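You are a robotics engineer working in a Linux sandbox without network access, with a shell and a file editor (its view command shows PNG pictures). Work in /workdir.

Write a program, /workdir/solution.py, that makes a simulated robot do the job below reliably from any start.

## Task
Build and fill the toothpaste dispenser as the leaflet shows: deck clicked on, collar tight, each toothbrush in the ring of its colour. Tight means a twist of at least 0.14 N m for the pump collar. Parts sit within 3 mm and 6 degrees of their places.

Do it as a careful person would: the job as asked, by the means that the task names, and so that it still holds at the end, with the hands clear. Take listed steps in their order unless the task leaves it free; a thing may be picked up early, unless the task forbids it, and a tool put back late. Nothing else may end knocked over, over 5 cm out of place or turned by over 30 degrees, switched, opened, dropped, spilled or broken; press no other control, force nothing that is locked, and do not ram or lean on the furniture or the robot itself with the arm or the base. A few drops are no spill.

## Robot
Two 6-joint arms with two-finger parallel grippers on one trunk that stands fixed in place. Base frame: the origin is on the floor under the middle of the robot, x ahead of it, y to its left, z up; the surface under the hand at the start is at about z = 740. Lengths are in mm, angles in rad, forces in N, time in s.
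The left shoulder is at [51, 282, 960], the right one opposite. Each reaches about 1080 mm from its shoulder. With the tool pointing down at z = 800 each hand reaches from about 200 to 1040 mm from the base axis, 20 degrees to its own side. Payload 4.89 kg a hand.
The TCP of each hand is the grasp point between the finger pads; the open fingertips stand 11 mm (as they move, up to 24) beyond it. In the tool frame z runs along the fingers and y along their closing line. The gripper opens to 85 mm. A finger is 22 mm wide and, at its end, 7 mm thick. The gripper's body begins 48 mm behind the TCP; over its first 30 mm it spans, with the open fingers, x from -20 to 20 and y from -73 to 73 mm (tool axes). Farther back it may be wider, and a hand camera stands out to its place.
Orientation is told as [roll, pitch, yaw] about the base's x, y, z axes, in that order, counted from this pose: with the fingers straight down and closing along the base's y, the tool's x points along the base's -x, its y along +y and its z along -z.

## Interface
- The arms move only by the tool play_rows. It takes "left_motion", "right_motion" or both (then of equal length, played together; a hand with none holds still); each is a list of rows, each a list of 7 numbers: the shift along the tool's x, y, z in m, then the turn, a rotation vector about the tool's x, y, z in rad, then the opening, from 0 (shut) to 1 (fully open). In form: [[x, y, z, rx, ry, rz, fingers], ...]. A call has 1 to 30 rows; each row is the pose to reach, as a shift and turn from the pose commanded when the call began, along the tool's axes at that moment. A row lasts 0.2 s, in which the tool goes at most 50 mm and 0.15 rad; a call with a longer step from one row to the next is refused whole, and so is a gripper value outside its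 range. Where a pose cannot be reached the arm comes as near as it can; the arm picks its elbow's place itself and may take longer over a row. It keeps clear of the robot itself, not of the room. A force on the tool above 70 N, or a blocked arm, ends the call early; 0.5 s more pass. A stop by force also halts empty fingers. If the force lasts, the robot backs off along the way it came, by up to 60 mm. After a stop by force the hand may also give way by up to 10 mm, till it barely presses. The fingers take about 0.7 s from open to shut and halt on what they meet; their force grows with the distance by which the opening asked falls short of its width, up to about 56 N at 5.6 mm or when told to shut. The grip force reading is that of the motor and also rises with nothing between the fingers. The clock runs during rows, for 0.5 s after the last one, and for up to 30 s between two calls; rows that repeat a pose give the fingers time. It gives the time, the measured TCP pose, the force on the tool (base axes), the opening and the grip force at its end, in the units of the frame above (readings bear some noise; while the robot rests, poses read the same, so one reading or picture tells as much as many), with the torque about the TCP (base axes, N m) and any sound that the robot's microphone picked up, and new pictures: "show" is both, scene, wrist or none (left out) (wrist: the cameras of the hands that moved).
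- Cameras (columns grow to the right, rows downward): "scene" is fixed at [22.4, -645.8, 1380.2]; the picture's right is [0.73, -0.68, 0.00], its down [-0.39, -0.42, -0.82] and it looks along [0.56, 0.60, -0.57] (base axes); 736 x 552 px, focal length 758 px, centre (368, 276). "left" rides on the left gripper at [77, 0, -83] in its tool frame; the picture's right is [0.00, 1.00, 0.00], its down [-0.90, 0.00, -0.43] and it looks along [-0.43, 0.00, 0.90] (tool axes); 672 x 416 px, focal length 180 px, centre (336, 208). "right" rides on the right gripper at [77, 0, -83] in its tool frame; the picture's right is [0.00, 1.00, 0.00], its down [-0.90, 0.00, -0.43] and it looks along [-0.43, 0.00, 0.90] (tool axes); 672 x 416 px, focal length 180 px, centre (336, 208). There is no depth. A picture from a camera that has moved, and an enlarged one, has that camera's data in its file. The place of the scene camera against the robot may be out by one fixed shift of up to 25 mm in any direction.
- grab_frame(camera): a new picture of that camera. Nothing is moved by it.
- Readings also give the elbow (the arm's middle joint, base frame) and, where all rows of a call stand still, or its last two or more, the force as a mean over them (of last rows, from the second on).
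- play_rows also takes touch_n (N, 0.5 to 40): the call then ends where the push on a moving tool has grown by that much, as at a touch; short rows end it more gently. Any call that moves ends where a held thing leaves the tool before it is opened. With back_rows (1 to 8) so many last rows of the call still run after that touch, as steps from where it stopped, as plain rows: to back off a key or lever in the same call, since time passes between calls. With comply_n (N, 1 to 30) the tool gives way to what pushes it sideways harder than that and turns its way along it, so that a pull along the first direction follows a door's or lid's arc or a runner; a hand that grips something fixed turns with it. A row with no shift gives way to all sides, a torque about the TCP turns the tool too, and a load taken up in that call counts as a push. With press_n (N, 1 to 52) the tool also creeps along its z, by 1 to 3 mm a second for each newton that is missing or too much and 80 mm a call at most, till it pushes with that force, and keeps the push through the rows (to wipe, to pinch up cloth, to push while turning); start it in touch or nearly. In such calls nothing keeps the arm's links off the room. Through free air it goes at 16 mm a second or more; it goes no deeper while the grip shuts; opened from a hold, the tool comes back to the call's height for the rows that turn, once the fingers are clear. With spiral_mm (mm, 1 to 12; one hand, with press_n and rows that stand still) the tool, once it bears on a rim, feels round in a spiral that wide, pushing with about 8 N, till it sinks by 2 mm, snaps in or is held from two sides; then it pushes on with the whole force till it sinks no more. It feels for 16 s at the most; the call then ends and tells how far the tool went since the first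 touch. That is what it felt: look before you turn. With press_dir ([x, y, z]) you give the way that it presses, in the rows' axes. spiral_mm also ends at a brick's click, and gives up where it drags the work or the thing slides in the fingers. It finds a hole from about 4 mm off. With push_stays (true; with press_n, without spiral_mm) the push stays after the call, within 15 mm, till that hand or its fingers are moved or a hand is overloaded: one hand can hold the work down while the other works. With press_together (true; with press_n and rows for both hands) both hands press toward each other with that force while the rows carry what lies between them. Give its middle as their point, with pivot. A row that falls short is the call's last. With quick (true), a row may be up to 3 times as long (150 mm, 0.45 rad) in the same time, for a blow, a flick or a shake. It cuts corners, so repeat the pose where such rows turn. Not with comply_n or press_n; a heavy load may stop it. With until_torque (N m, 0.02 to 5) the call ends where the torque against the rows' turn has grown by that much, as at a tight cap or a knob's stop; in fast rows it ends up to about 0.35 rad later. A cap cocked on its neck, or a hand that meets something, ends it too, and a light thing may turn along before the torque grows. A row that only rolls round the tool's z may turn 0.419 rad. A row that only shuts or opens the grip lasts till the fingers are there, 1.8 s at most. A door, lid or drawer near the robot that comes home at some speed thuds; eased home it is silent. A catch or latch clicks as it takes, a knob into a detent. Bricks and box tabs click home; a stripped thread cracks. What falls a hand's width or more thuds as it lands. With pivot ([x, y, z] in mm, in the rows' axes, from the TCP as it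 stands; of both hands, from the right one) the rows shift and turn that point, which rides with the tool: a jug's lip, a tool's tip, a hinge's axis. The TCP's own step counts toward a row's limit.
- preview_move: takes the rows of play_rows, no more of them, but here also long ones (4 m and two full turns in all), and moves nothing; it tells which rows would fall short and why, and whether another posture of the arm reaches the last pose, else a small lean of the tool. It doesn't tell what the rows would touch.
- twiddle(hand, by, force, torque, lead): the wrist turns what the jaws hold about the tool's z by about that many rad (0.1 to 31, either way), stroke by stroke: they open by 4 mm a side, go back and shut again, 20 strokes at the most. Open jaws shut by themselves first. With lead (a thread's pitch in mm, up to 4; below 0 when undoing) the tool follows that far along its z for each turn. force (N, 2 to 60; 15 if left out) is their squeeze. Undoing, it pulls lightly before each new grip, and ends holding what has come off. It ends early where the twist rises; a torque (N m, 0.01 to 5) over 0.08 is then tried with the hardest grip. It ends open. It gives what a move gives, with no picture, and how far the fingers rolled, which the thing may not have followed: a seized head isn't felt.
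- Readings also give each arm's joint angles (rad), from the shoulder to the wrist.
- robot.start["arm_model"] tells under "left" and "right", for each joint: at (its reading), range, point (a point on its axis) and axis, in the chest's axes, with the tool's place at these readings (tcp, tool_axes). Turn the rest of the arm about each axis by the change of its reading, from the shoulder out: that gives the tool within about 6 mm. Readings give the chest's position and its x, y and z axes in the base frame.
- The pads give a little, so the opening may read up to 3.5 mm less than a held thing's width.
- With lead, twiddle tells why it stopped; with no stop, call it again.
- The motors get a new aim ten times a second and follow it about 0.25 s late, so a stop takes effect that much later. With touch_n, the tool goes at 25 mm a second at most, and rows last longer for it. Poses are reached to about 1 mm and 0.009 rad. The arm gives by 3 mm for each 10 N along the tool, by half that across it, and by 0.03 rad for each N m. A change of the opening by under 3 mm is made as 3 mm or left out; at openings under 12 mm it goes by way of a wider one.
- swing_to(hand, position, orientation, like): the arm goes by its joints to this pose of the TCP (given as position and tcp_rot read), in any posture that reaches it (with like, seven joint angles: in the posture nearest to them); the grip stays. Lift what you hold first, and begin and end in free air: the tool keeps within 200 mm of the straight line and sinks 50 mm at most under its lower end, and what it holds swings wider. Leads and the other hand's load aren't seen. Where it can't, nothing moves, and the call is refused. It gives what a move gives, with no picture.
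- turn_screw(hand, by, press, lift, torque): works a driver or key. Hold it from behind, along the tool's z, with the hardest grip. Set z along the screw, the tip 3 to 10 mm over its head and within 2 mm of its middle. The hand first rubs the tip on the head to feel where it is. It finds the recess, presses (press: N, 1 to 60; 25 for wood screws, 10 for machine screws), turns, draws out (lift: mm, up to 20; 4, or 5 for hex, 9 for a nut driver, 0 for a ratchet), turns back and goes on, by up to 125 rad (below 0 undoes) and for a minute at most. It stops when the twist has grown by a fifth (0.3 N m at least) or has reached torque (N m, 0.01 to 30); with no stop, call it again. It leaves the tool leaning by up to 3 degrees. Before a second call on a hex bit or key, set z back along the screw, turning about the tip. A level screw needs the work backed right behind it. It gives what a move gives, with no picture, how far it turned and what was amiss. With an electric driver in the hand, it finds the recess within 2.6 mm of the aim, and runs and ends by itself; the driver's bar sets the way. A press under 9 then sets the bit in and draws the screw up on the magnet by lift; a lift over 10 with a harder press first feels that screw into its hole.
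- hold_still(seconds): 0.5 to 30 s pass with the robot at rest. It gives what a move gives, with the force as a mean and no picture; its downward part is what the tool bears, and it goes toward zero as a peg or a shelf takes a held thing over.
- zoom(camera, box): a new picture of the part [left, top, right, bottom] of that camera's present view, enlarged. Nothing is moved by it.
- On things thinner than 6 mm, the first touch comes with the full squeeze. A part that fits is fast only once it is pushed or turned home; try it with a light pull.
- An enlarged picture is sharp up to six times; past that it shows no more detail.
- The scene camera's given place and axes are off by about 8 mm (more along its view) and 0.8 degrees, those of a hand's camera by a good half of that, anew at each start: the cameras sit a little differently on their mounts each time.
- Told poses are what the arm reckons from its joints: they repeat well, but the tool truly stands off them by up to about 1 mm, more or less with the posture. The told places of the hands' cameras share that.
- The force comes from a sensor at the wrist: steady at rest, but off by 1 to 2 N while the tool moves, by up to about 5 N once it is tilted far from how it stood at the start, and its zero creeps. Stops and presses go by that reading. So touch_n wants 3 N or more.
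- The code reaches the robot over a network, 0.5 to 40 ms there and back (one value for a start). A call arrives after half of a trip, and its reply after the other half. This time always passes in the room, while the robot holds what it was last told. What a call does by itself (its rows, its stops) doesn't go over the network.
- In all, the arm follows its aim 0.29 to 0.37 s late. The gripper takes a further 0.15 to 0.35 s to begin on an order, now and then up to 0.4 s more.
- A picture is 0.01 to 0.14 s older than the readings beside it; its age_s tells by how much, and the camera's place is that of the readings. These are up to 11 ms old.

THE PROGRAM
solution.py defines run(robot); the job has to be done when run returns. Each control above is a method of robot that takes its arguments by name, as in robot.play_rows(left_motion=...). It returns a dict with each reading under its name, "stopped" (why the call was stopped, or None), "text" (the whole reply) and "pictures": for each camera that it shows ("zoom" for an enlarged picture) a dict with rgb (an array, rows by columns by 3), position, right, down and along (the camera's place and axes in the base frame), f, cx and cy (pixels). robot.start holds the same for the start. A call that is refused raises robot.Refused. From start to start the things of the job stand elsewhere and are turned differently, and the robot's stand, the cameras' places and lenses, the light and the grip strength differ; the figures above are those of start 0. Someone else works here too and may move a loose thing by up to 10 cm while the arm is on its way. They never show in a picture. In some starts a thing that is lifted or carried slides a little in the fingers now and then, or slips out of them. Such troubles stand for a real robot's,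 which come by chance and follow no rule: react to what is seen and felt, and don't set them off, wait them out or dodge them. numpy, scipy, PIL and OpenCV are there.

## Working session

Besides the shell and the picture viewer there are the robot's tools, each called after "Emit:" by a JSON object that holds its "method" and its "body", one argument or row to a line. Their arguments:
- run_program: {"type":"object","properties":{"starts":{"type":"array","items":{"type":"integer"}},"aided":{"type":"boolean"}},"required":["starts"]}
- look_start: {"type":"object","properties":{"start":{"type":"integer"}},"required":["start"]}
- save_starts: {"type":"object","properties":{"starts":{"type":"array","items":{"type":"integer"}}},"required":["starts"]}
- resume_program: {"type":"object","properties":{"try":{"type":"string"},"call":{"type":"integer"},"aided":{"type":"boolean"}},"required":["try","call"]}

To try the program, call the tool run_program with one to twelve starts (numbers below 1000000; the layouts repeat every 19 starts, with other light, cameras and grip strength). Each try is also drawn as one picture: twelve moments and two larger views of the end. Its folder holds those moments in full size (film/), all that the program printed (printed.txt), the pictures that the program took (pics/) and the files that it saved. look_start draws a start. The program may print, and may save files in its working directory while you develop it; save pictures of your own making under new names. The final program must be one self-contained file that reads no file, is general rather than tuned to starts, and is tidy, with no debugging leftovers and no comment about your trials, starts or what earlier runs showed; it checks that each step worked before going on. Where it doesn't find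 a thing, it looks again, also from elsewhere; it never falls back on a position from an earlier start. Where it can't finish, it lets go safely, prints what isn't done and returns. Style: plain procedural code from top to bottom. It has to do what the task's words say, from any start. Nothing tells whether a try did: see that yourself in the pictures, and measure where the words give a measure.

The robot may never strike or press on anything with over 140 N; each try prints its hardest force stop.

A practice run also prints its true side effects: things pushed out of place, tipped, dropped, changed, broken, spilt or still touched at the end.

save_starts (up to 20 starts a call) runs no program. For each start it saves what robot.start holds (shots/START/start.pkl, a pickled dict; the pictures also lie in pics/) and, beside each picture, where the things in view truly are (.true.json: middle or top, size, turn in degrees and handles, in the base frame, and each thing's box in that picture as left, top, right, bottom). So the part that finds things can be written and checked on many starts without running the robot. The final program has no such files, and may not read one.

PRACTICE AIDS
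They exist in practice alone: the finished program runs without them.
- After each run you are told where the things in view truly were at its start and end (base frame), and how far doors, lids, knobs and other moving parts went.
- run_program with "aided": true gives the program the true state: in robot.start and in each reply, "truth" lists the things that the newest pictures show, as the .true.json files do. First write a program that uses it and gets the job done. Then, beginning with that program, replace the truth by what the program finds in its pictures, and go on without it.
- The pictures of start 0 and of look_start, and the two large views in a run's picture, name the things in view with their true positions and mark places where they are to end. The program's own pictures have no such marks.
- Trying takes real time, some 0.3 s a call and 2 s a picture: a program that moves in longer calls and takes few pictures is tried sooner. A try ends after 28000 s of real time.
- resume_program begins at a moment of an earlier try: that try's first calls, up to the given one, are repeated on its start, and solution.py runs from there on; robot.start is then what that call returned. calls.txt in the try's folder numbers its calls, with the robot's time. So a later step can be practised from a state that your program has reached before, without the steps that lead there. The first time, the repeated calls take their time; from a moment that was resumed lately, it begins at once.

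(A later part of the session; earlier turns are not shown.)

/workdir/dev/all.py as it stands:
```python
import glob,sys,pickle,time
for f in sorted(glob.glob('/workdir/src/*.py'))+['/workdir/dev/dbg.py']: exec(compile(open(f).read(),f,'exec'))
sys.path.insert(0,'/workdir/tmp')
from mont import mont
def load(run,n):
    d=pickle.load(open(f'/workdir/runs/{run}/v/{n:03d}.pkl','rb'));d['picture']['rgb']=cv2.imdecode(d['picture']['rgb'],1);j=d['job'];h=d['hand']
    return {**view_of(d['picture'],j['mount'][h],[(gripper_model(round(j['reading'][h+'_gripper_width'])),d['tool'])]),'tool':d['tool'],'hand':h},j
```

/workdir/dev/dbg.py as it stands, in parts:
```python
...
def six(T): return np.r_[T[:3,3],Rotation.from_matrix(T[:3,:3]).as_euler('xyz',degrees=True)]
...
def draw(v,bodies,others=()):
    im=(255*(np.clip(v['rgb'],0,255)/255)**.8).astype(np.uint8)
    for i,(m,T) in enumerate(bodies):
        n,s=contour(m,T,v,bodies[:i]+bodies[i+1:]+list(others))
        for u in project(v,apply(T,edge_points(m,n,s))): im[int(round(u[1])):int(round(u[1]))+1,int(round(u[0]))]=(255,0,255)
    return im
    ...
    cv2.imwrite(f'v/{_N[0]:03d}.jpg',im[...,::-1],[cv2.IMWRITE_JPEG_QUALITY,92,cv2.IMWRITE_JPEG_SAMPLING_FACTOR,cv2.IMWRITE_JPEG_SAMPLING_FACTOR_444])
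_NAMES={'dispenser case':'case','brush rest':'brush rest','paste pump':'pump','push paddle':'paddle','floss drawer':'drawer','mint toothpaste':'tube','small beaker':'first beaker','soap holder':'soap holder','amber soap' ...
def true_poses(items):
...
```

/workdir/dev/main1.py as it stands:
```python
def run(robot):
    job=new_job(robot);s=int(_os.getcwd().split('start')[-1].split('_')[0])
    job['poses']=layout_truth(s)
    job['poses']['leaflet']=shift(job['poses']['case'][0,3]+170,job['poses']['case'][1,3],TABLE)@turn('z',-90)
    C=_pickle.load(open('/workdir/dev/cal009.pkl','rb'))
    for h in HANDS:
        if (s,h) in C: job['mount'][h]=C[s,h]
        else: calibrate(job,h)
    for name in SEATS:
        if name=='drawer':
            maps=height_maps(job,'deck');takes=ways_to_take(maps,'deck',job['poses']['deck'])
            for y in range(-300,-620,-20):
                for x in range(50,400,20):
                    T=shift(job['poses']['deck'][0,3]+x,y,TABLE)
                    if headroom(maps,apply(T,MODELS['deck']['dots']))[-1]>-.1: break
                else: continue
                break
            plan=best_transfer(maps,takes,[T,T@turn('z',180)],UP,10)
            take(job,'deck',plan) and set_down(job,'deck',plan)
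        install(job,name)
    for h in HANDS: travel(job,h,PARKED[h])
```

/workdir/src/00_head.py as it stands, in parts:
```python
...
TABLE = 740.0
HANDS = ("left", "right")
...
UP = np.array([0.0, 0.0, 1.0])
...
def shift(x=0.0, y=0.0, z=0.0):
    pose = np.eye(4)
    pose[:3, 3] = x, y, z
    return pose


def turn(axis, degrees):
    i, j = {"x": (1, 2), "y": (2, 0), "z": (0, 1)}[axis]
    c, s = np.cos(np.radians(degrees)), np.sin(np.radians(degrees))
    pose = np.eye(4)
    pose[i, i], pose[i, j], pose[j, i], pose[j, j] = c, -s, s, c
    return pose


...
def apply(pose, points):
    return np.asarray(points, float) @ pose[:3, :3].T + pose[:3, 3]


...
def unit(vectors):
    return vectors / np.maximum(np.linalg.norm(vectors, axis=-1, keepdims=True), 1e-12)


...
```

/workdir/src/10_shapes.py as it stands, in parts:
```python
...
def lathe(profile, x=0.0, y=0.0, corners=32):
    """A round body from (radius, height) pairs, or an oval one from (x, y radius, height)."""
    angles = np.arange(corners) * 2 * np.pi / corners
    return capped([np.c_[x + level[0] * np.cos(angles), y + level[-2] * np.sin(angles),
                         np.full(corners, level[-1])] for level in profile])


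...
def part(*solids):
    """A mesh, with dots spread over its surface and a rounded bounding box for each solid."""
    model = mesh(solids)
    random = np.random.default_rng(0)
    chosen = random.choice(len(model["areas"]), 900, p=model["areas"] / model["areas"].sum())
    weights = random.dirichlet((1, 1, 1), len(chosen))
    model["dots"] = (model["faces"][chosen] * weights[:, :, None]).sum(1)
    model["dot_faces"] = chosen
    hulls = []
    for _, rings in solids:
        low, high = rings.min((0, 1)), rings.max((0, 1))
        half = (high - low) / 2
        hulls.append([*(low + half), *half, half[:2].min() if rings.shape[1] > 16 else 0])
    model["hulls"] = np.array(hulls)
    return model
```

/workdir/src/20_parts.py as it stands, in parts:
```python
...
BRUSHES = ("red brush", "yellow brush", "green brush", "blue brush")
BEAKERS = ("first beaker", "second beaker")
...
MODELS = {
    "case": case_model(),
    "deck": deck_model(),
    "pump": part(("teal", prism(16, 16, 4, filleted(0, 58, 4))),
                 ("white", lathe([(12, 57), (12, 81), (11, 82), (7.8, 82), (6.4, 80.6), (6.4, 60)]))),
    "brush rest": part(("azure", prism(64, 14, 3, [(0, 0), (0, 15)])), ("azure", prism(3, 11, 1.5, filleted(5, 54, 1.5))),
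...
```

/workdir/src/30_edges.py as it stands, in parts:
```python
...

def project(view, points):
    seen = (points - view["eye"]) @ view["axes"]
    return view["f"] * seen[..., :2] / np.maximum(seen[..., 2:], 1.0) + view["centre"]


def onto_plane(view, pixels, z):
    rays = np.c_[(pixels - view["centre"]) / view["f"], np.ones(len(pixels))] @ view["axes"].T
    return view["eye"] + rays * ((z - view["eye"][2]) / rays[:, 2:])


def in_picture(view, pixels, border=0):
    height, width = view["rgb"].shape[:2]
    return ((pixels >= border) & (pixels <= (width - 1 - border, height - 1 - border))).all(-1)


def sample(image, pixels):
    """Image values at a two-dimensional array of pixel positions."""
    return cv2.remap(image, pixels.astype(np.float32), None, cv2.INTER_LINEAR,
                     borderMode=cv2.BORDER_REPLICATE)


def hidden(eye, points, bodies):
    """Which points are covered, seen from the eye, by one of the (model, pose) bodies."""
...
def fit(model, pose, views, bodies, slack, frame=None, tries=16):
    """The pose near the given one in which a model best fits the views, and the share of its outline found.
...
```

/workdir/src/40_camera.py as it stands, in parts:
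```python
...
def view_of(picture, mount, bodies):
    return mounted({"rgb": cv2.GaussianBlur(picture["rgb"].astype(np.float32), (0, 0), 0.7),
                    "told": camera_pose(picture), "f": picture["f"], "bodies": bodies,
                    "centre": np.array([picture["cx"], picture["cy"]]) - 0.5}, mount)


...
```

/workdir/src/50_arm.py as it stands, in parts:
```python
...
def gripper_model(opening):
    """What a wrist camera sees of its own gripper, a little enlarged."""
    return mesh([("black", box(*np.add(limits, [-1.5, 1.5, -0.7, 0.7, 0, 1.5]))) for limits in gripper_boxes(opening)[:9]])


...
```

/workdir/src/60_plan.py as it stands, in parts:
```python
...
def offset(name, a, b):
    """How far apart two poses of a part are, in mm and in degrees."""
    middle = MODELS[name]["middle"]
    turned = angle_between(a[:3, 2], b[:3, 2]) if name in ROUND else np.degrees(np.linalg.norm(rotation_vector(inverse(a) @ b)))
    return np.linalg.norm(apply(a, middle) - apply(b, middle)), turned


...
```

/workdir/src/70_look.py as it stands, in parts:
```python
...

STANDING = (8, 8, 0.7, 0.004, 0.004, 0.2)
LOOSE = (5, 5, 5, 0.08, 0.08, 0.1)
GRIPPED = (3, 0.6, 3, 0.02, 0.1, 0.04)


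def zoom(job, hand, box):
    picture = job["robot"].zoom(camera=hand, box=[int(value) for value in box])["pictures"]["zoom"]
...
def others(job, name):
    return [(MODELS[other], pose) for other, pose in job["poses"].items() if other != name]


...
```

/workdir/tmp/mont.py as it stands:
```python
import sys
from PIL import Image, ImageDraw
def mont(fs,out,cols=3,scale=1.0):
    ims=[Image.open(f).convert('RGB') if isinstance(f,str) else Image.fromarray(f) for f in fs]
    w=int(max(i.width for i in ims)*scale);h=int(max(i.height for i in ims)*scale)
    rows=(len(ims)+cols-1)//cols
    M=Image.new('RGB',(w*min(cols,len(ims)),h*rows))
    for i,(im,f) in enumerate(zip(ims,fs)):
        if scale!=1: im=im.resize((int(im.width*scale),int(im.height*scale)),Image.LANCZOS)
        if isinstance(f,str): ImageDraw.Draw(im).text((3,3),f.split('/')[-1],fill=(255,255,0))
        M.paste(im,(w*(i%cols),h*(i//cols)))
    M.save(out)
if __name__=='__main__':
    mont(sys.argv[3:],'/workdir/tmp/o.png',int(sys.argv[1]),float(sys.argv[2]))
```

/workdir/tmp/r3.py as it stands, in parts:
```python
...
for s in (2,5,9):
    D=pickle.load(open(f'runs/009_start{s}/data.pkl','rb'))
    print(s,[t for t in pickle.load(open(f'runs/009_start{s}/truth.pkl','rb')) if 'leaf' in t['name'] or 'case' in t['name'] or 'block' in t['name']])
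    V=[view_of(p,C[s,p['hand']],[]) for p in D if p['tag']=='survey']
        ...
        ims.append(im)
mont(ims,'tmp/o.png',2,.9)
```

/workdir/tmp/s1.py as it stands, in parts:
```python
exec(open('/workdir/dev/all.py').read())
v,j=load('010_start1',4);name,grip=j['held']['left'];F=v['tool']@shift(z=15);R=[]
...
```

```bash
cd /workdir && cat > tmp/col.py <<'E'
exec(open('/workdir/dev/all.py').read())
C=pickle.load(open('dev/cal009.pkl','rb'));S={};GT={};W={}
for s in range(10):
    D=pickle.load(open(f'runs/009_start{s}/data.pkl','rb'));P=true_poses(pickle.load(open(f'runs/009_start{s}/truth.pkl','rb')))
    mk=lambda p:{**view_of(p,C[s,p['hand']],[(gripper_model(85),p['tool'])]),'hand':p['hand']}
    V=[mk(p) for p in D if p['tag']=='survey'];job={'poses':P};qs=[]
    for n in P: P[n],q=fit(MODELS[n],P[n],V,others(job,n),STANDING,tries=0);qs.append(f'{n[:5]}{q:.2f}')
    print(s,*qs);GT[s]=P
    for h in HANDS:
        c=[]
        for p in D:
            if p['tag']=='top deck' and p['hand']==h:
                v=mk(p);uv=project(v,apply(P['deck'],MODELS['deck']['dots']));c.append(sample(v['rgb'],uv[in_picture(v,uv)][None])[0])
        c=np.concatenate(c);W[s,h]=np.median(c/c[:,1:2],axis=0)
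    for v in V:
        L=np.log(v['rgb']/W[s,v['hand']]+6);F=np.dstack([L[...,0]-L[...,1],L[...,2]-L[...,1],L.max(2)])
        B=[(MODELS[n],P[n]) for n in P]+v['bodies']
        def get(pts):
            uv=project(v,pts);k=in_picture(v,uv)&~hidden(v['eye'],pts,B)
            return k,sample(F,uv[None])[0]
        g=np.random.default_rng(0).uniform((-60,-550,0),(200,500,0),(600,3))+[*P['deck'][:2,3],740.1]
        k,f=get(g);ref=np.median(f[k,2]);F[...,2]-=ref
        k,f=get(g);S.setdefault('table',[]).append(f[k])
        k,f=get(g-[320,0,0]);S.setdefault('floor',[]).append(f[k])
        for n in P:
            m=MODELS[n];k,f=get(apply(P[n],m['dots']+.3*m['normals'][m['dot_faces']]));col=m['colours'][m['dot_faces']]
            for c in set(col): S.setdefault(c+(' '+n if c in('white','grey') and 'brush' not in n else ''),[]).append(f[k&(col==c)])
pickle.dump((GT,W),open('dev/gt009.pkl','wb'))
print(np.array(list(W.values())).T)
im=np.full((1000,1400,3),255,np.uint8)
for i,(c,f) in enumerate(sorted(S.items())):
    f=np.concatenate(f);print(f'{c:18}',len(f),np.median(f,0),np.percentile(f,10,0),np.percentile(f,90,0))
    col=[int(x) for x in np.random.default_rng(i).integers(0,220,3)]
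    for u in f[::max(1,len(f)//700)]: cv2.circle(im,(int(650+u[0]*450),int(380-u[1]*400)),1,col,-1)
    cv2.putText(im,c,(5,20+20*i),0,.6,col,2)
cv2.imwrite('tmp/o.png',im)
E
python3 tmp/col.py
```

```text
0 case0.42 brush0.50 pump0.47 paddl0.43 drawe0.47 tube0.39 red b0.47 yello0.40 green0.49 blue 0.49 first0.44 secon0.45 soap 0.49 soap0.49 deck0.44 colla0.53 paddl0.51 brush0.53
1 case0.44 brush0.50 pump0.47 paddl0.42 drawe0.39 tube0.42 red b0.51 yello0.53 green0.46 blue 0.58 first0.39 secon0.43 soap 0.38 soap0.48 deck0.47 colla0.53 paddl0.53 brush0.46
2 case0.37 brush0.36 pump0.34 paddl0.26 drawe0.32 tube0.31 red b0.44 yello0.39 green0.40 blue 0.45 first0.30 secon0.32 soap 0.38 soap0.40 deck0.37 colla0.42 paddl0.35 brush0.38
3 case0.46 brush0.48 pump0.46 paddl0.25 drawe0.41 tube0.38 red b0.47 yello0.42 green0.38 blue 0.45 first0.42 secon0.42 soap 0.45 soap0.48 deck0.44 colla0.50 paddl0.44 brush0.49
4 case0.46 brush0.59 pump0.50 paddl0.48 drawe0.49 tube0.41 red b0.43 yello0.43 green0.44 blue 0.49 first0.36 secon0.40 soap 0.46 soap0.39 deck0.50 colla0.58 paddl0.53 brush0.46
5 case0.42 brush0.38 pump0.43 paddl0.46 drawe0.46 tube0.45 red b0.51 yello0.45 green0.48 blue 0.58 first0.43 secon0.42 soap 0.49 soap0.47 deck0.44 colla0.47 paddl0.48 brush0.47
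6 case0.46 brush0.47 pump0.46 paddl0.40 drawe0.52 tube0.41 red b0.54 yello0.42 green0.50 blue 0.53 first0.46 secon0.46 soap 0.53 soap0.44 deck0.52 colla0.53 paddl0.43 brush0.50
7 case0.43 brush0.50 pump0.47 paddl0.36 drawe0.46 tube0.45 red b0.51 yello0.56 green0.49 blue 0.58 first0.46 secon0.43 soap 0.56 soap0.49 deck0.44 colla0.43 paddl0.46 brush0.48
8 case0.45 brush0.47 pump0.44 paddl0.31 drawe0.44 tube0.36 red b0.43 yello0.39 green0.42 blue 0.50 first0.36 secon0.30 soap 0.39 soap0.39 deck0.48 colla0.46 paddl0.45 brush0.43
9 case0.44 brush0.45 pump0.44 paddl0.42 drawe0.34 tube0.45 red b0.00 yello0.56 green0.00 blue 0.50 first0.33 secon0.47 soap 0.56 soap0.47 deck0.45 colla0.53 paddl0.51 brush0.50
[[0.94 0.94 0.97 0.97 0.99 0.98 1.01 0.89 0.96 0.97 0.95 0.98 0.98 0.99 0.92 0.94 0.97 0.97 0.97 1.04]
 [1.   1.   1.   1.   1.   1.   1.   1.   1.   1.   1.   1.   1.   1.   1.   1.   1.   1.   1.   1.  ]
 [1.   0.99 0.99 0.99 0.96 0.96 0.94 1.01 0.99 1.   1.   0.98 1.   1.04 1.02 1.01 1.   1.   1.   0.95]]
amber              17600 [ 0.36 -1.05  0.47] [ 0.3  -1.99 -0.14] [ 0.41 -0.56  0.8 ]
any                4800 [ 0.   -0.01  0.26] [-0.58 -0.09 -0.23] [0.09 0.29 0.49]
azure              11370 [-0.46  0.25  0.08] [-0.58  0.11 -0.45] [-0.14  0.3   0.45]
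blue               5379 [ 0.02  0.29 -0.  ] [-0.34  0.02 -0.32] [0.17 0.6  0.26]
floor              10204 [ 0.05 -0.11  0.29] [ 0.02 -0.15 -0.66] [ 0.06 -0.01  0.69]
green              5483 [-0.24 -0.6  -0.08] [-0.7  -0.79 -0.38] [ 0.06 -0.43  0.15]
grey deck          9371 [-0.    0.    0.18] [-0.01 -0.03 -0.24] [0.03 0.01 0.36]
grey drawer        13991 [ 0.01 -0.01 -0.25] [-0.02 -0.1  -0.72] [0.09 0.01 0.09]
grey paddle        9735 [ 0.09 -0.09 -0.03] [ 0.03 -0.22 -0.48] [ 0.16 -0.03  0.2 ]
label              7399 [-0.36 -0.13  0.26] [-0.72 -0.19 -0.31] [-0.08 -0.07  0.58]
pale               19302 [-0.07 -0.04 -0.05] [-0.19 -0.15 -0.56] [ 0.06 -0.    0.33]
red                5478 [ 0.71 -0.19  0.19] [ 0.46 -0.32 -0.09] [ 1.13 -0.04  0.41]
table              15026 [ 0.21 -0.22 -0.  ] [ 0.17 -0.25 -0.21] [ 0.23 -0.16  0.17]
teal               10036 [-0.48 -0.16 -0.17] [-0.83 -0.22 -0.56] [-0.13 -0.14  0.13]
white              2871 [ 0.08 -0.11  0.2 ] [ 0.02 -0.2  -0.01] [ 0.15 -0.04  0.53]
white case         15041 [ 0.04 -0.05  0.39] [ 0.03 -0.09 -0.07] [ 0.07 -0.03  0.64]
white collar       18753 [ 0.05 -0.06  0.27] [ 0.03 -0.11 -0.25] [ 0.1  -0.04  0.67]
white pump         3665 [ 0.03 -0.06  0.36] [-0.1  -0.12 -0.12] [ 0.06 -0.04  0.66]
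white soap holder  15921 [ 0.04 -0.05  0.4 ] [ 0.03 -0.11 -0.14] [ 0.09 -0.03  0.68]
white tube         7869 [ 0.04 -0.06  0.52] [ 0.02 -0.14 -0.1 ] [ 0.1  -0.04  0.79]
wood               25694 [ 0.27 -0.39  0.17] [ 0.24 -0.44 -0.18] [ 0.31 -0.32  0.4 ]
yellow             5393 [ 0.24 -0.94  0.35] [ 0.22 -1.47  0.06] [ 0.28 -0.61  0.59]
```

View /workdir/tmp/o.png

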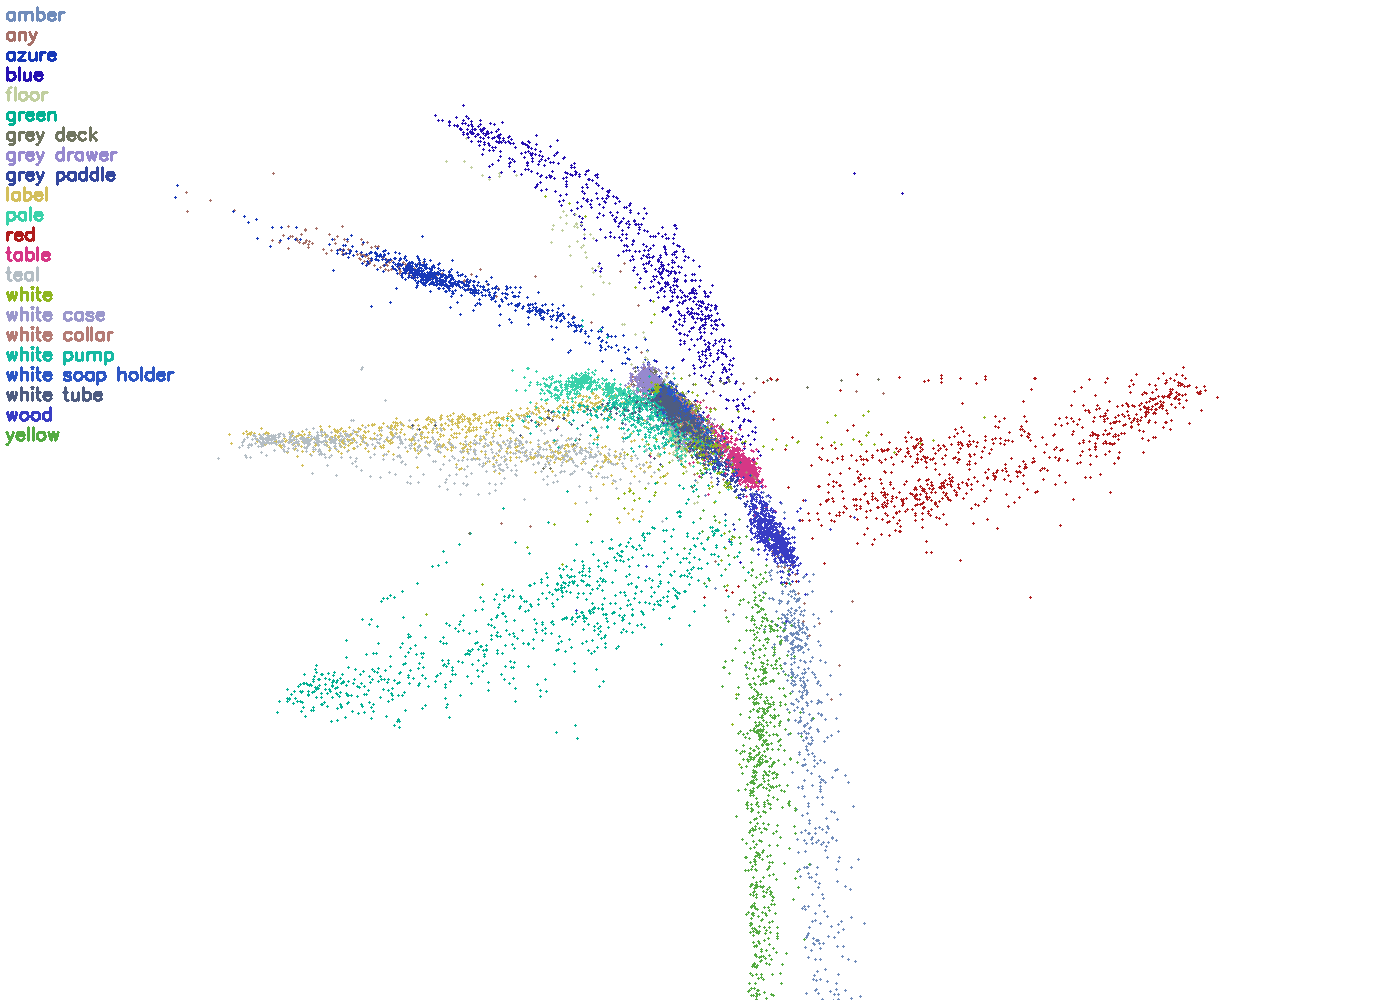

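```bash
cd /workdir && sed -i 's/"white"/"plain"/g; s/"grey"/"plain"/g; s/"amber"/"yellow"/' src/20_parts.py && cat > src/45_detect.py <<'E'

# ---------------------------------------------------------------- finding things by colour and shape

# log(red / green) and log(blue / green), with the deck's grey as neutral
TINTS = {"plain": [(0, 0), (0.06, -0.07)], "pale": [(-0.14, -0.01), (-0.06, -0.06)],
         "table": [(0.18, -0.18), (0.22, -0.24)], "wood": [(0.26, -0.36), (0.3, -0.44)],
         "yellow": [(0.27, -0.62), (0.3, -1.2)], "red": [(0.5, -0.22), (1, -0.1)],
         "green": [(-0.03, -0.5), (-0.5, -0.7)], "blue": [(0.06, 0.24), (-0.25, 0.55)],
         "teal": [(-0.28, -0.14), (-0.7, -0.15)], "azure": [(-0.28, 0.17), (-0.55, 0.29)]}
COLOURS = [*TINTS, "covered"]
COVERED = len(TINTS)
MIXTURES = {"pale": {"pale": 1, "plain": 0.4, "teal": 0.4}, "label": {"teal": 1, "pale": 0.7, "plain": 0.4},
            "paper": {**dict.fromkeys(TINTS, 0.5), "plain": 1, "table": 0.1}}
COMPASS = lathe([(1, 0)], corners=12)[1, :, :2].astype(np.float32)


@functools.cache
def likeness(colour):
    return np.array([MIXTURES.get(colour, {colour: 1}).get(seen, 0) for seen in COLOURS], np.float32)


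def colour_labels(view, grey):
    levels = np.log(view["rgb"] / grey.astype(np.float32) + 6)
    red, blue = levels[..., 0] - levels[..., 1], levels[..., 2] - levels[..., 1]
    distances = [np.minimum(*[(red - u) ** 2 + (blue - v) ** 2 for u, v in pair]) for pair in TINTS.values()]
    labels = np.argmin(distances, axis=0).astype(np.uint8)
    for model, pose in view["bodies"]:
        labels[silhouette(view, model, pose)] = COVERED
    return labels


def silhouette(view, model, pose):
    mask = np.zeros(view["rgb"].shape[:2], np.uint8)
    for face in np.clip(project(view, apply(pose, model["faces"])), -9999, 9999).round().astype(np.int32):
        cv2.fillConvexPoly(mask, face, 1)
    return cv2.dilate(mask, np.ones((5, 5))) > 0


def labels_at(labels, pixels):
    """The labels at pixel positions; outside the picture all counts as covered."""
    height, width = labels.shape
    columns, rows = (np.clip(pixels[..., k] + 1.5, 0, limit + 1).astype(np.int32) for k, limit in enumerate((width, height)))
    return np.pad(labels, 1, constant_values=COVERED)[rows, columns]


def table_outline(views):
    """The convex outline of the table top, as far as the views show it."""
    grid = np.stack(np.meshgrid(np.arange(150, 1400, 5.0), np.arange(-1100, 1100, 5.0), [TABLE]), axis=-1)[:, :, 0]
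    labels = np.array([labels_at(view["labels"], project(view, grid)) for view in views])
    bare = (labels == COLOURS.index("table")).sum(0) > 0.4 * (labels != COVERED).sum(0)
    bare = cv2.morphologyEx(bare.astype(np.uint8), cv2.MORPH_OPEN, np.ones((5, 5)))
    _, patches, stats, _ = cv2.connectedComponentsWithStats(bare)
    large = 1 + np.flatnonzero(stats[1:, 4] > 0.3 * stats[1:, 4].max(initial=0))
    return cv2.convexHull(grid[np.isin(patches, large)][:, :2].astype(np.float32))[:, 0]


def inside(outline, points):
    """How far points lie inside a convex outline."""
    inward = unit(np.roll(outline, -1, axis=0) - outline)[:, ::-1] * (-1, 1)
    return (points[..., :2] @ inward.T - (outline * inward).sum(1)).min(-1)


def unexplained(view, known, table):
    """The view's labels without what the known things and the room around the table account for."""
    labels = view["labels"].copy()
    for model, pose in known:
        own = np.max([likeness(colour) for colour in set(model["colours"])], axis=0) > 0
        labels[silhouette(view, model, pose) & own[labels]] = COVERED
    rows, columns = np.nonzero(labels <= COLOURS.index("pale"))
    beyond = inside(table, onto_plane(view, np.c_[columns, rows], TABLE)) < 3
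    labels[rows[beyond], columns[beyond]] = COVERED
    return labels


def colour_scores(model, poses, views, labels):
    """For each pose, how well the views show the model's colours there and other colours around it."""
    colours = model["colours"][model["dot_faces"]]
    chosen = np.flatnonzero(colours != "any")[:110]
    wanted = np.array([likeness(colour) for colour in colours[chosen]])
    foreign = np.r_[1 - wanted.max(0)[:-1], 0.7]
    dots = (model["dots"][chosen] @ poses[:, :3, :3].transpose(0, 2, 1) + poses[:, None, :3, 3]).astype(np.float32)
    hits, around, seen = np.zeros((3, len(poses)))
    for view, label in zip(views, labels):
        pixels = project(view, dots).astype(np.float32)
        shown = labels_at(label, pixels)
        weight = (shown != COVERED).mean(1)
        scale = view["f"] / np.maximum((dots[:, 0] - view["eye"]) @ view["axes"][:, 2], 50)
        halo = np.take_along_axis(pixels, (pixels @ COMPASS.T).argmax(1)[:, :, None], axis=1) + 7 * scale[:, None, None] * COMPASS
        halo = np.concatenate([halo, (halo + np.roll(halo, 1, axis=1)) / 2], axis=1)
        hits += wanted[np.arange(len(chosen)), shown].mean(1)
        around += weight * foreign[labels_at(label, halo)].mean(1)
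        seen += weight
    return hits / (seen + 0.25) * (0.3 + 0.7 * around / (seen + 1e-6))


def turned(poses, middle, angles, steps):
    """Poses turned about the vertical through a middle point and moved over the table."""
    motions = np.tile(np.eye(4), (len(poses), 1, 1))
    motions[:, :3, :3] = Rotation.from_rotvec(np.outer(angles, UP)).as_matrix()
    pivots = poses[:, :3, :3] @ middle + poses[:, :3, 3]
    motions[:, :3, 3] = pivots + steps * (1, 1, 0) - (motions[:, :3, :3] @ pivots[:, :, None])[:, :, 0]
    return motions @ poses


def likely_poses(model, attitude, views, labels):
    """A few distinct poses, in one attitude and height, at which the colours suit a model."""
    random, middle = np.random.default_rng(0), model["middle"]
    colours = list(model["colours"][model["dot_faces"]])
    main = likeness(max(sorted(set(colours) - {"any"}), key=colours.count)).argmax()
    spots = np.concatenate([onto_plane(view, np.argwhere(label == main)[::7, ::-1], apply(attitude, middle)[2])
                            for view, label in zip(views, labels)])
    spots = random.permutation(np.unique(np.round(spots / 6), axis=0) * 6)[:500].repeat(5, axis=0)
    if not len(spots):
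        return []
    poses = turned(np.tile(attitude, (len(spots), 1, 1)), middle, np.arange(len(spots)) * 1.3, spots - apply(attitude, middle))
    size = np.ptp(model["corners"], axis=0).max()
    for reach in (1, 0.6, 0.3, 0.15, 0):
        scores, best = colour_scores(model, poses, views, labels), []
        while len(best) < 16 and scores.max() > 0.12:
            best.append((scores.max(), poses[scores.argmax()]))
            apart = np.linalg.norm((poses - best[-1][1])[:, :3] @ np.c_[model["corners"], np.ones(8)].T, axis=1).max(1)
            scores[apart < 0.2 * size + 8] = 0
        if not best or reach == 0:
            return [pose for score, pose in best[:6] if score > 0.75 * best[0][0]]
        noise = random.normal(size=(len(best) * 30, 3)) * reach
        noise[::30] = 0
        poses = turned(np.repeat([pose for _, pose in best], 30, axis=0), middle, 0.3 * noise[:, 2], (4 + size / 15) * noise)


def detect(name, attitudes, views, known, table):
    """The pose of a thing that the views support best, and that support (0 to 1)."""
    model, labels = MODELS[name], [unexplained(view, known, table) for view in views]
    best = None, 0.0

    def judged(rough):
        pose, found = fit(model, rough, views, known, STANDING, tries=2)
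        return pose, found * colour_scores(model, pose[None], views, labels)[0]

    for attitude in attitudes:
        for rough in likely_poses(model, attitude, views, labels):
            best = max(best, judged(rough), key=lambda result: result[1])
    if best[0] is not None:
        for rough in turned(np.tile(best[0], (7, 1, 1)), model["middle"] * UP, np.arange(1, 8) * np.pi / 4, np.zeros(3)):
            best = max(best, judged(rough), key=lambda result: result[1])
    return best

E
python3 - <<'E'
s=open('/workdir/src/70_look.py').read()
blk='''STANDING = (8, 8, 0.7, 0.004, 0.004, 0.2)
LOOSE = (5, 5, 5, 0.08, 0.08, 0.1)
GRIPPED = (3, 0.6, 3, 0.02, 0.1, 0.04)


'''
open('/workdir/src/70_look.py','w').write(s.replace(blk,''))
s=open('/workdir/src/30_edges.py').read()
open('/workdir/src/30_edges.py','w').write(s.replace('def project(',blk.replace('(8, 8, 0.7, 0.004, 0.004, 0.2)','(5, 5, 0.7, 0.004, 0.004, 0.1)')+'def project(',1))
E
cat > tmp/d1.py <<'E'
exec(open('/workdir/dev/all.py').read())
C=pickle.load(open('dev/cal009.pkl','rb'));GT,W=pickle.load(open('dev/gt009.pkl','rb'))
SYM={'pump':90,'brush rest':180,'soap':180,'soap holder':180,'brush block':180,'paddle':180}
ims=[]
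for s in map(int,sys.argv[1:]):
    D=pickle.load(open(f'runs/009_start{s}/data.pkl','rb'));G=GT[s];t=time.time()
    V=[{**view_of(p,C[s,p['hand']],[(gripper_model(85),p['tool'])]),'hand':p['hand']} for p in D if p['tag']=='survey']
    for v in V: v['labels']=colour_labels(v,W[s,v['hand']])
    tab=table_outline(V);job={'poses':{'deck':G['deck']}};out=[]
    for n in ['case','leaflet','paddle block','brush block','paddle',*BRUSHES,*BEAKERS,'tube','pump','brush rest','soap','drawer','soap holder','collar']:
        A=shift(z=753)@turn('x',96.3)@shift(z=-77.5) if n=='tube' else shift(z=744 if n in('paddle',*BRUSHES) else 740)
        T,q=detect(n,[A],V,others(job,n),tab)
        if T is None: out.append(n.upper()+' none');continue
        job['poses'][n]=T
        if n in G:
            g=G[n] if n not in BEAKERS else min((G[b] for b in BEAKERS),key=lambda g:offset(n,T,g)[0])
            d,a=offset(n,T,g);m=SYM.get(n,360);a=abs((a+m/2)%m-m/2)
            out.append(f'{n[:6]} {q:.2f}'+(f' BAD({d:.0f},{a:.0f})' if d>3 or a>6 else ''))
        else: out.append(f'{n} {q:.2f} {six(T)[[0,1,5]].round()}')
    print(s,tab.min(0),tab.max(0),', '.join(out),round(time.time()-t))
    ims+=[draw(V[k],others(job,None)) for k in(0,4)]
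mont(ims,'tmp/o.png',2,1)
E
(python3 tmp/d1.py 0 1 2 3 4 > tmp/a.txt &  OMP_NUM_THREADS=1 python3 tmp/d1.py 5 6 7 8 9 > tmp/b.txt; wait); cat tmp/a.txt tmp/b.txt
```

```text
0 [  280. -1100.] [1010.  705.] case 0.29, leaflet 0.22 [745. -35. -91.], paddle 0.34 BAD(0,180), brush  0.34, paddle 0.23 BAD(1095,40), red br 0.31, yellow 0.27, green  0.34, blue b 0.25, first  0.33, second 0.35, tube 0.28, pump 0.27, brush  0.42, soap 0.44, drawer 0.40, soap h 0.42, collar 0.48 25
1 [  325. -1100.] [1070.  725.] case 0.32, leaflet 0.06 [ 942.   -1. -116.], paddle 0.36 BAD(0,180), brush  0.29, paddle 0.18 BAD(1109,9), red br 0.33, yellow 0.29 BAD(1,18), green  0.28 BAD(1,7), blue b 0.36, first  0.32, second 0.32, tube 0.28, pump 0.34, brush  0.43, soap 0.43, drawer 0.21, soap h 0.33, collar 0.07 BAD(704,0) 26
2 [ 365. -890.] [1085.  705.] case 0.09 BAD(6,9), leaflet 0.07 [ 503. -137.   90.], paddle 0.22, brush  0.26, paddle 0.19 BAD(694,61), red br 0.24, yellow 0.30 BAD(0,8), green  0.22, blue b 0.03 BAD(759,116), first  0.26, second 0.22, tube 0.23, pump 0.31, brush  0.27, soap 0.38, drawer 0.26, soap h 0.33, collar 0.39 25
3 [ 295. -890.] [1060.  780.] case 0.33, leaflet 0.12 [ 827.  -89. -105.], paddle 0.26 BAD(0,180), brush  0.29, paddle 0.26 BAD(675,10), red br 0.26 BAD(1,18), yellow 0.28, green  0.22, blue b 0.25 BAD(1,11), first  0.32, second 0.33, tube 0.28, pump 0.34, brush  0.42, soap 0.41, drawer 0.33, soap h 0.37, collar 0.43 27
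4 [  320. -1100.] [1065.  730.] case 0.33, leaflet 0.10 [842.  72. -92.], paddle 0.40, brush  0.31, paddle 0.19 BAD(1125,26), red br 0.27, yellow 0.28, green  0.23 BAD(5,155), blue b 0.24, first  0.33, second 0.30, tube 0.31, pump 0.37, brush  0.50, soap 0.38, drawer 0.40, soap h 0.41, collar 0.06 BAD(503,0) 26
5 [  300. -1100.] [1065.  765.] case 0.16 BAD(14,0), leaflet 0.33 [827.  15. -96.], paddle 0.35 BAD(0,180), brush  0.31, paddle 0.18 BAD(1087,11), red br 0.28, yellow 0.32, green  0.29 BAD(0,10), blue b 0.27 BAD(1,27), first  0.35, second 0.37, tube 0.30, pump 0.32, brush  0.34, soap 0.42, drawer 0.35, soap h 0.42, collar 0.06 BAD(720,0) 23
6 [ 340. -805.] [1085.  725.] case 0.34, leaflet 0.14 [457.   1.  90.], paddle 0.32, brush  0.28, paddle 0.11 BAD(116,33), red br 0.30 BAD(5,163), yellow 0.16 BAD(6,4), green  0.32, blue b 0.29 BAD(5,173), first  0.42, second 0.39, tube 0.30, pump 0.35, brush  0.38, soap 0.38, drawer 0.33, soap h 0.50, collar 0.06 BAD(586,0) 23
7 [  350. -1100.] [1090.  785.] case 0.32, leaflet 0.06 [ 966. -111.  113.], paddle 0.32 BAD(0,180), brush  0.32, paddle 0.10 BAD(781,57), red br 0.19, yellow 0.10 BAD(8,8), green  0.21 BAD(5,167), blue b 0.03 BAD(685,99), first  0.35, second 0.03 BAD(28,0), tube 0.31, pump 0.36, brush  0.41, soap 0.44, drawer 0.03 BAD(388,36), soap h 0.07 BAD(209,0), collar 0.17 BAD(665,0) 23
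8 [ 300. -850.] [1065.  735.] case 0.28, leaflet 0.36 [ 810. -110.  -91.], paddle 0.27, brush  0.30, paddle 0.20 BAD(684,72), red br 0.30, yellow 0.22 BAD(1,12), green  0.22 BAD(5,161), blue b 0.30, first  0.29, second 0.27, tube 0.26, pump 0.34, brush  0.37, soap 0.35, drawer 0.31 BAD(3,1), soap h 0.37, collar 0.06 BAD(627,0) 26
9 [ 355. -895.] [1085.  750.] case 0.35, leaflet 0.08 [ 503. -146.   90.], paddle 0.37, brush  0.27, paddle 0.13 BAD(709,20), RED BRUSH none, yellow 0.37, GREEN BRUSH none, blue b 0.29, first  0.37, second 0.28, tube 0.34, pump 0.35, brush  0.36, soap 0.42, drawer 0.33, soap h 0.08 BAD(126,56), collar 0.50 23
```

```bash
cd /workdir && cat >> dev/all.py <<'E'
PAL=np.array([(220,220,220),(150,220,220),(110,70,50),(220,160,80),(255,255,0),(255,0,0),(0,255,0),(0,0,255),(0,140,120),(60,160,255),(0,0,0)],np.uint8)
E
cat > tmp/d2.py <<'E'
exec(open('/workdir/dev/all.py').read())
C=pickle.load(open('dev/cal009.pkl','rb'));GT,W=pickle.load(open('dev/gt009.pkl','rb'));ims=[]
for s in (1,7):
    D=pickle.load(open(f'runs/009_start{s}/data.pkl','rb'))
    V=[{**view_of(p,C[s,p['hand']],[(gripper_model(85),p['tool'])]),'hand':p['hand']} for p in D if p['tag']=='survey']
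    ims+=[PAL[colour_labels(v,W[s,v['hand']])] for v in V]
mont(ims,'tmp/o.png',3,.7)
E
python3 tmp/d2.py
```

```text
(no output)
```

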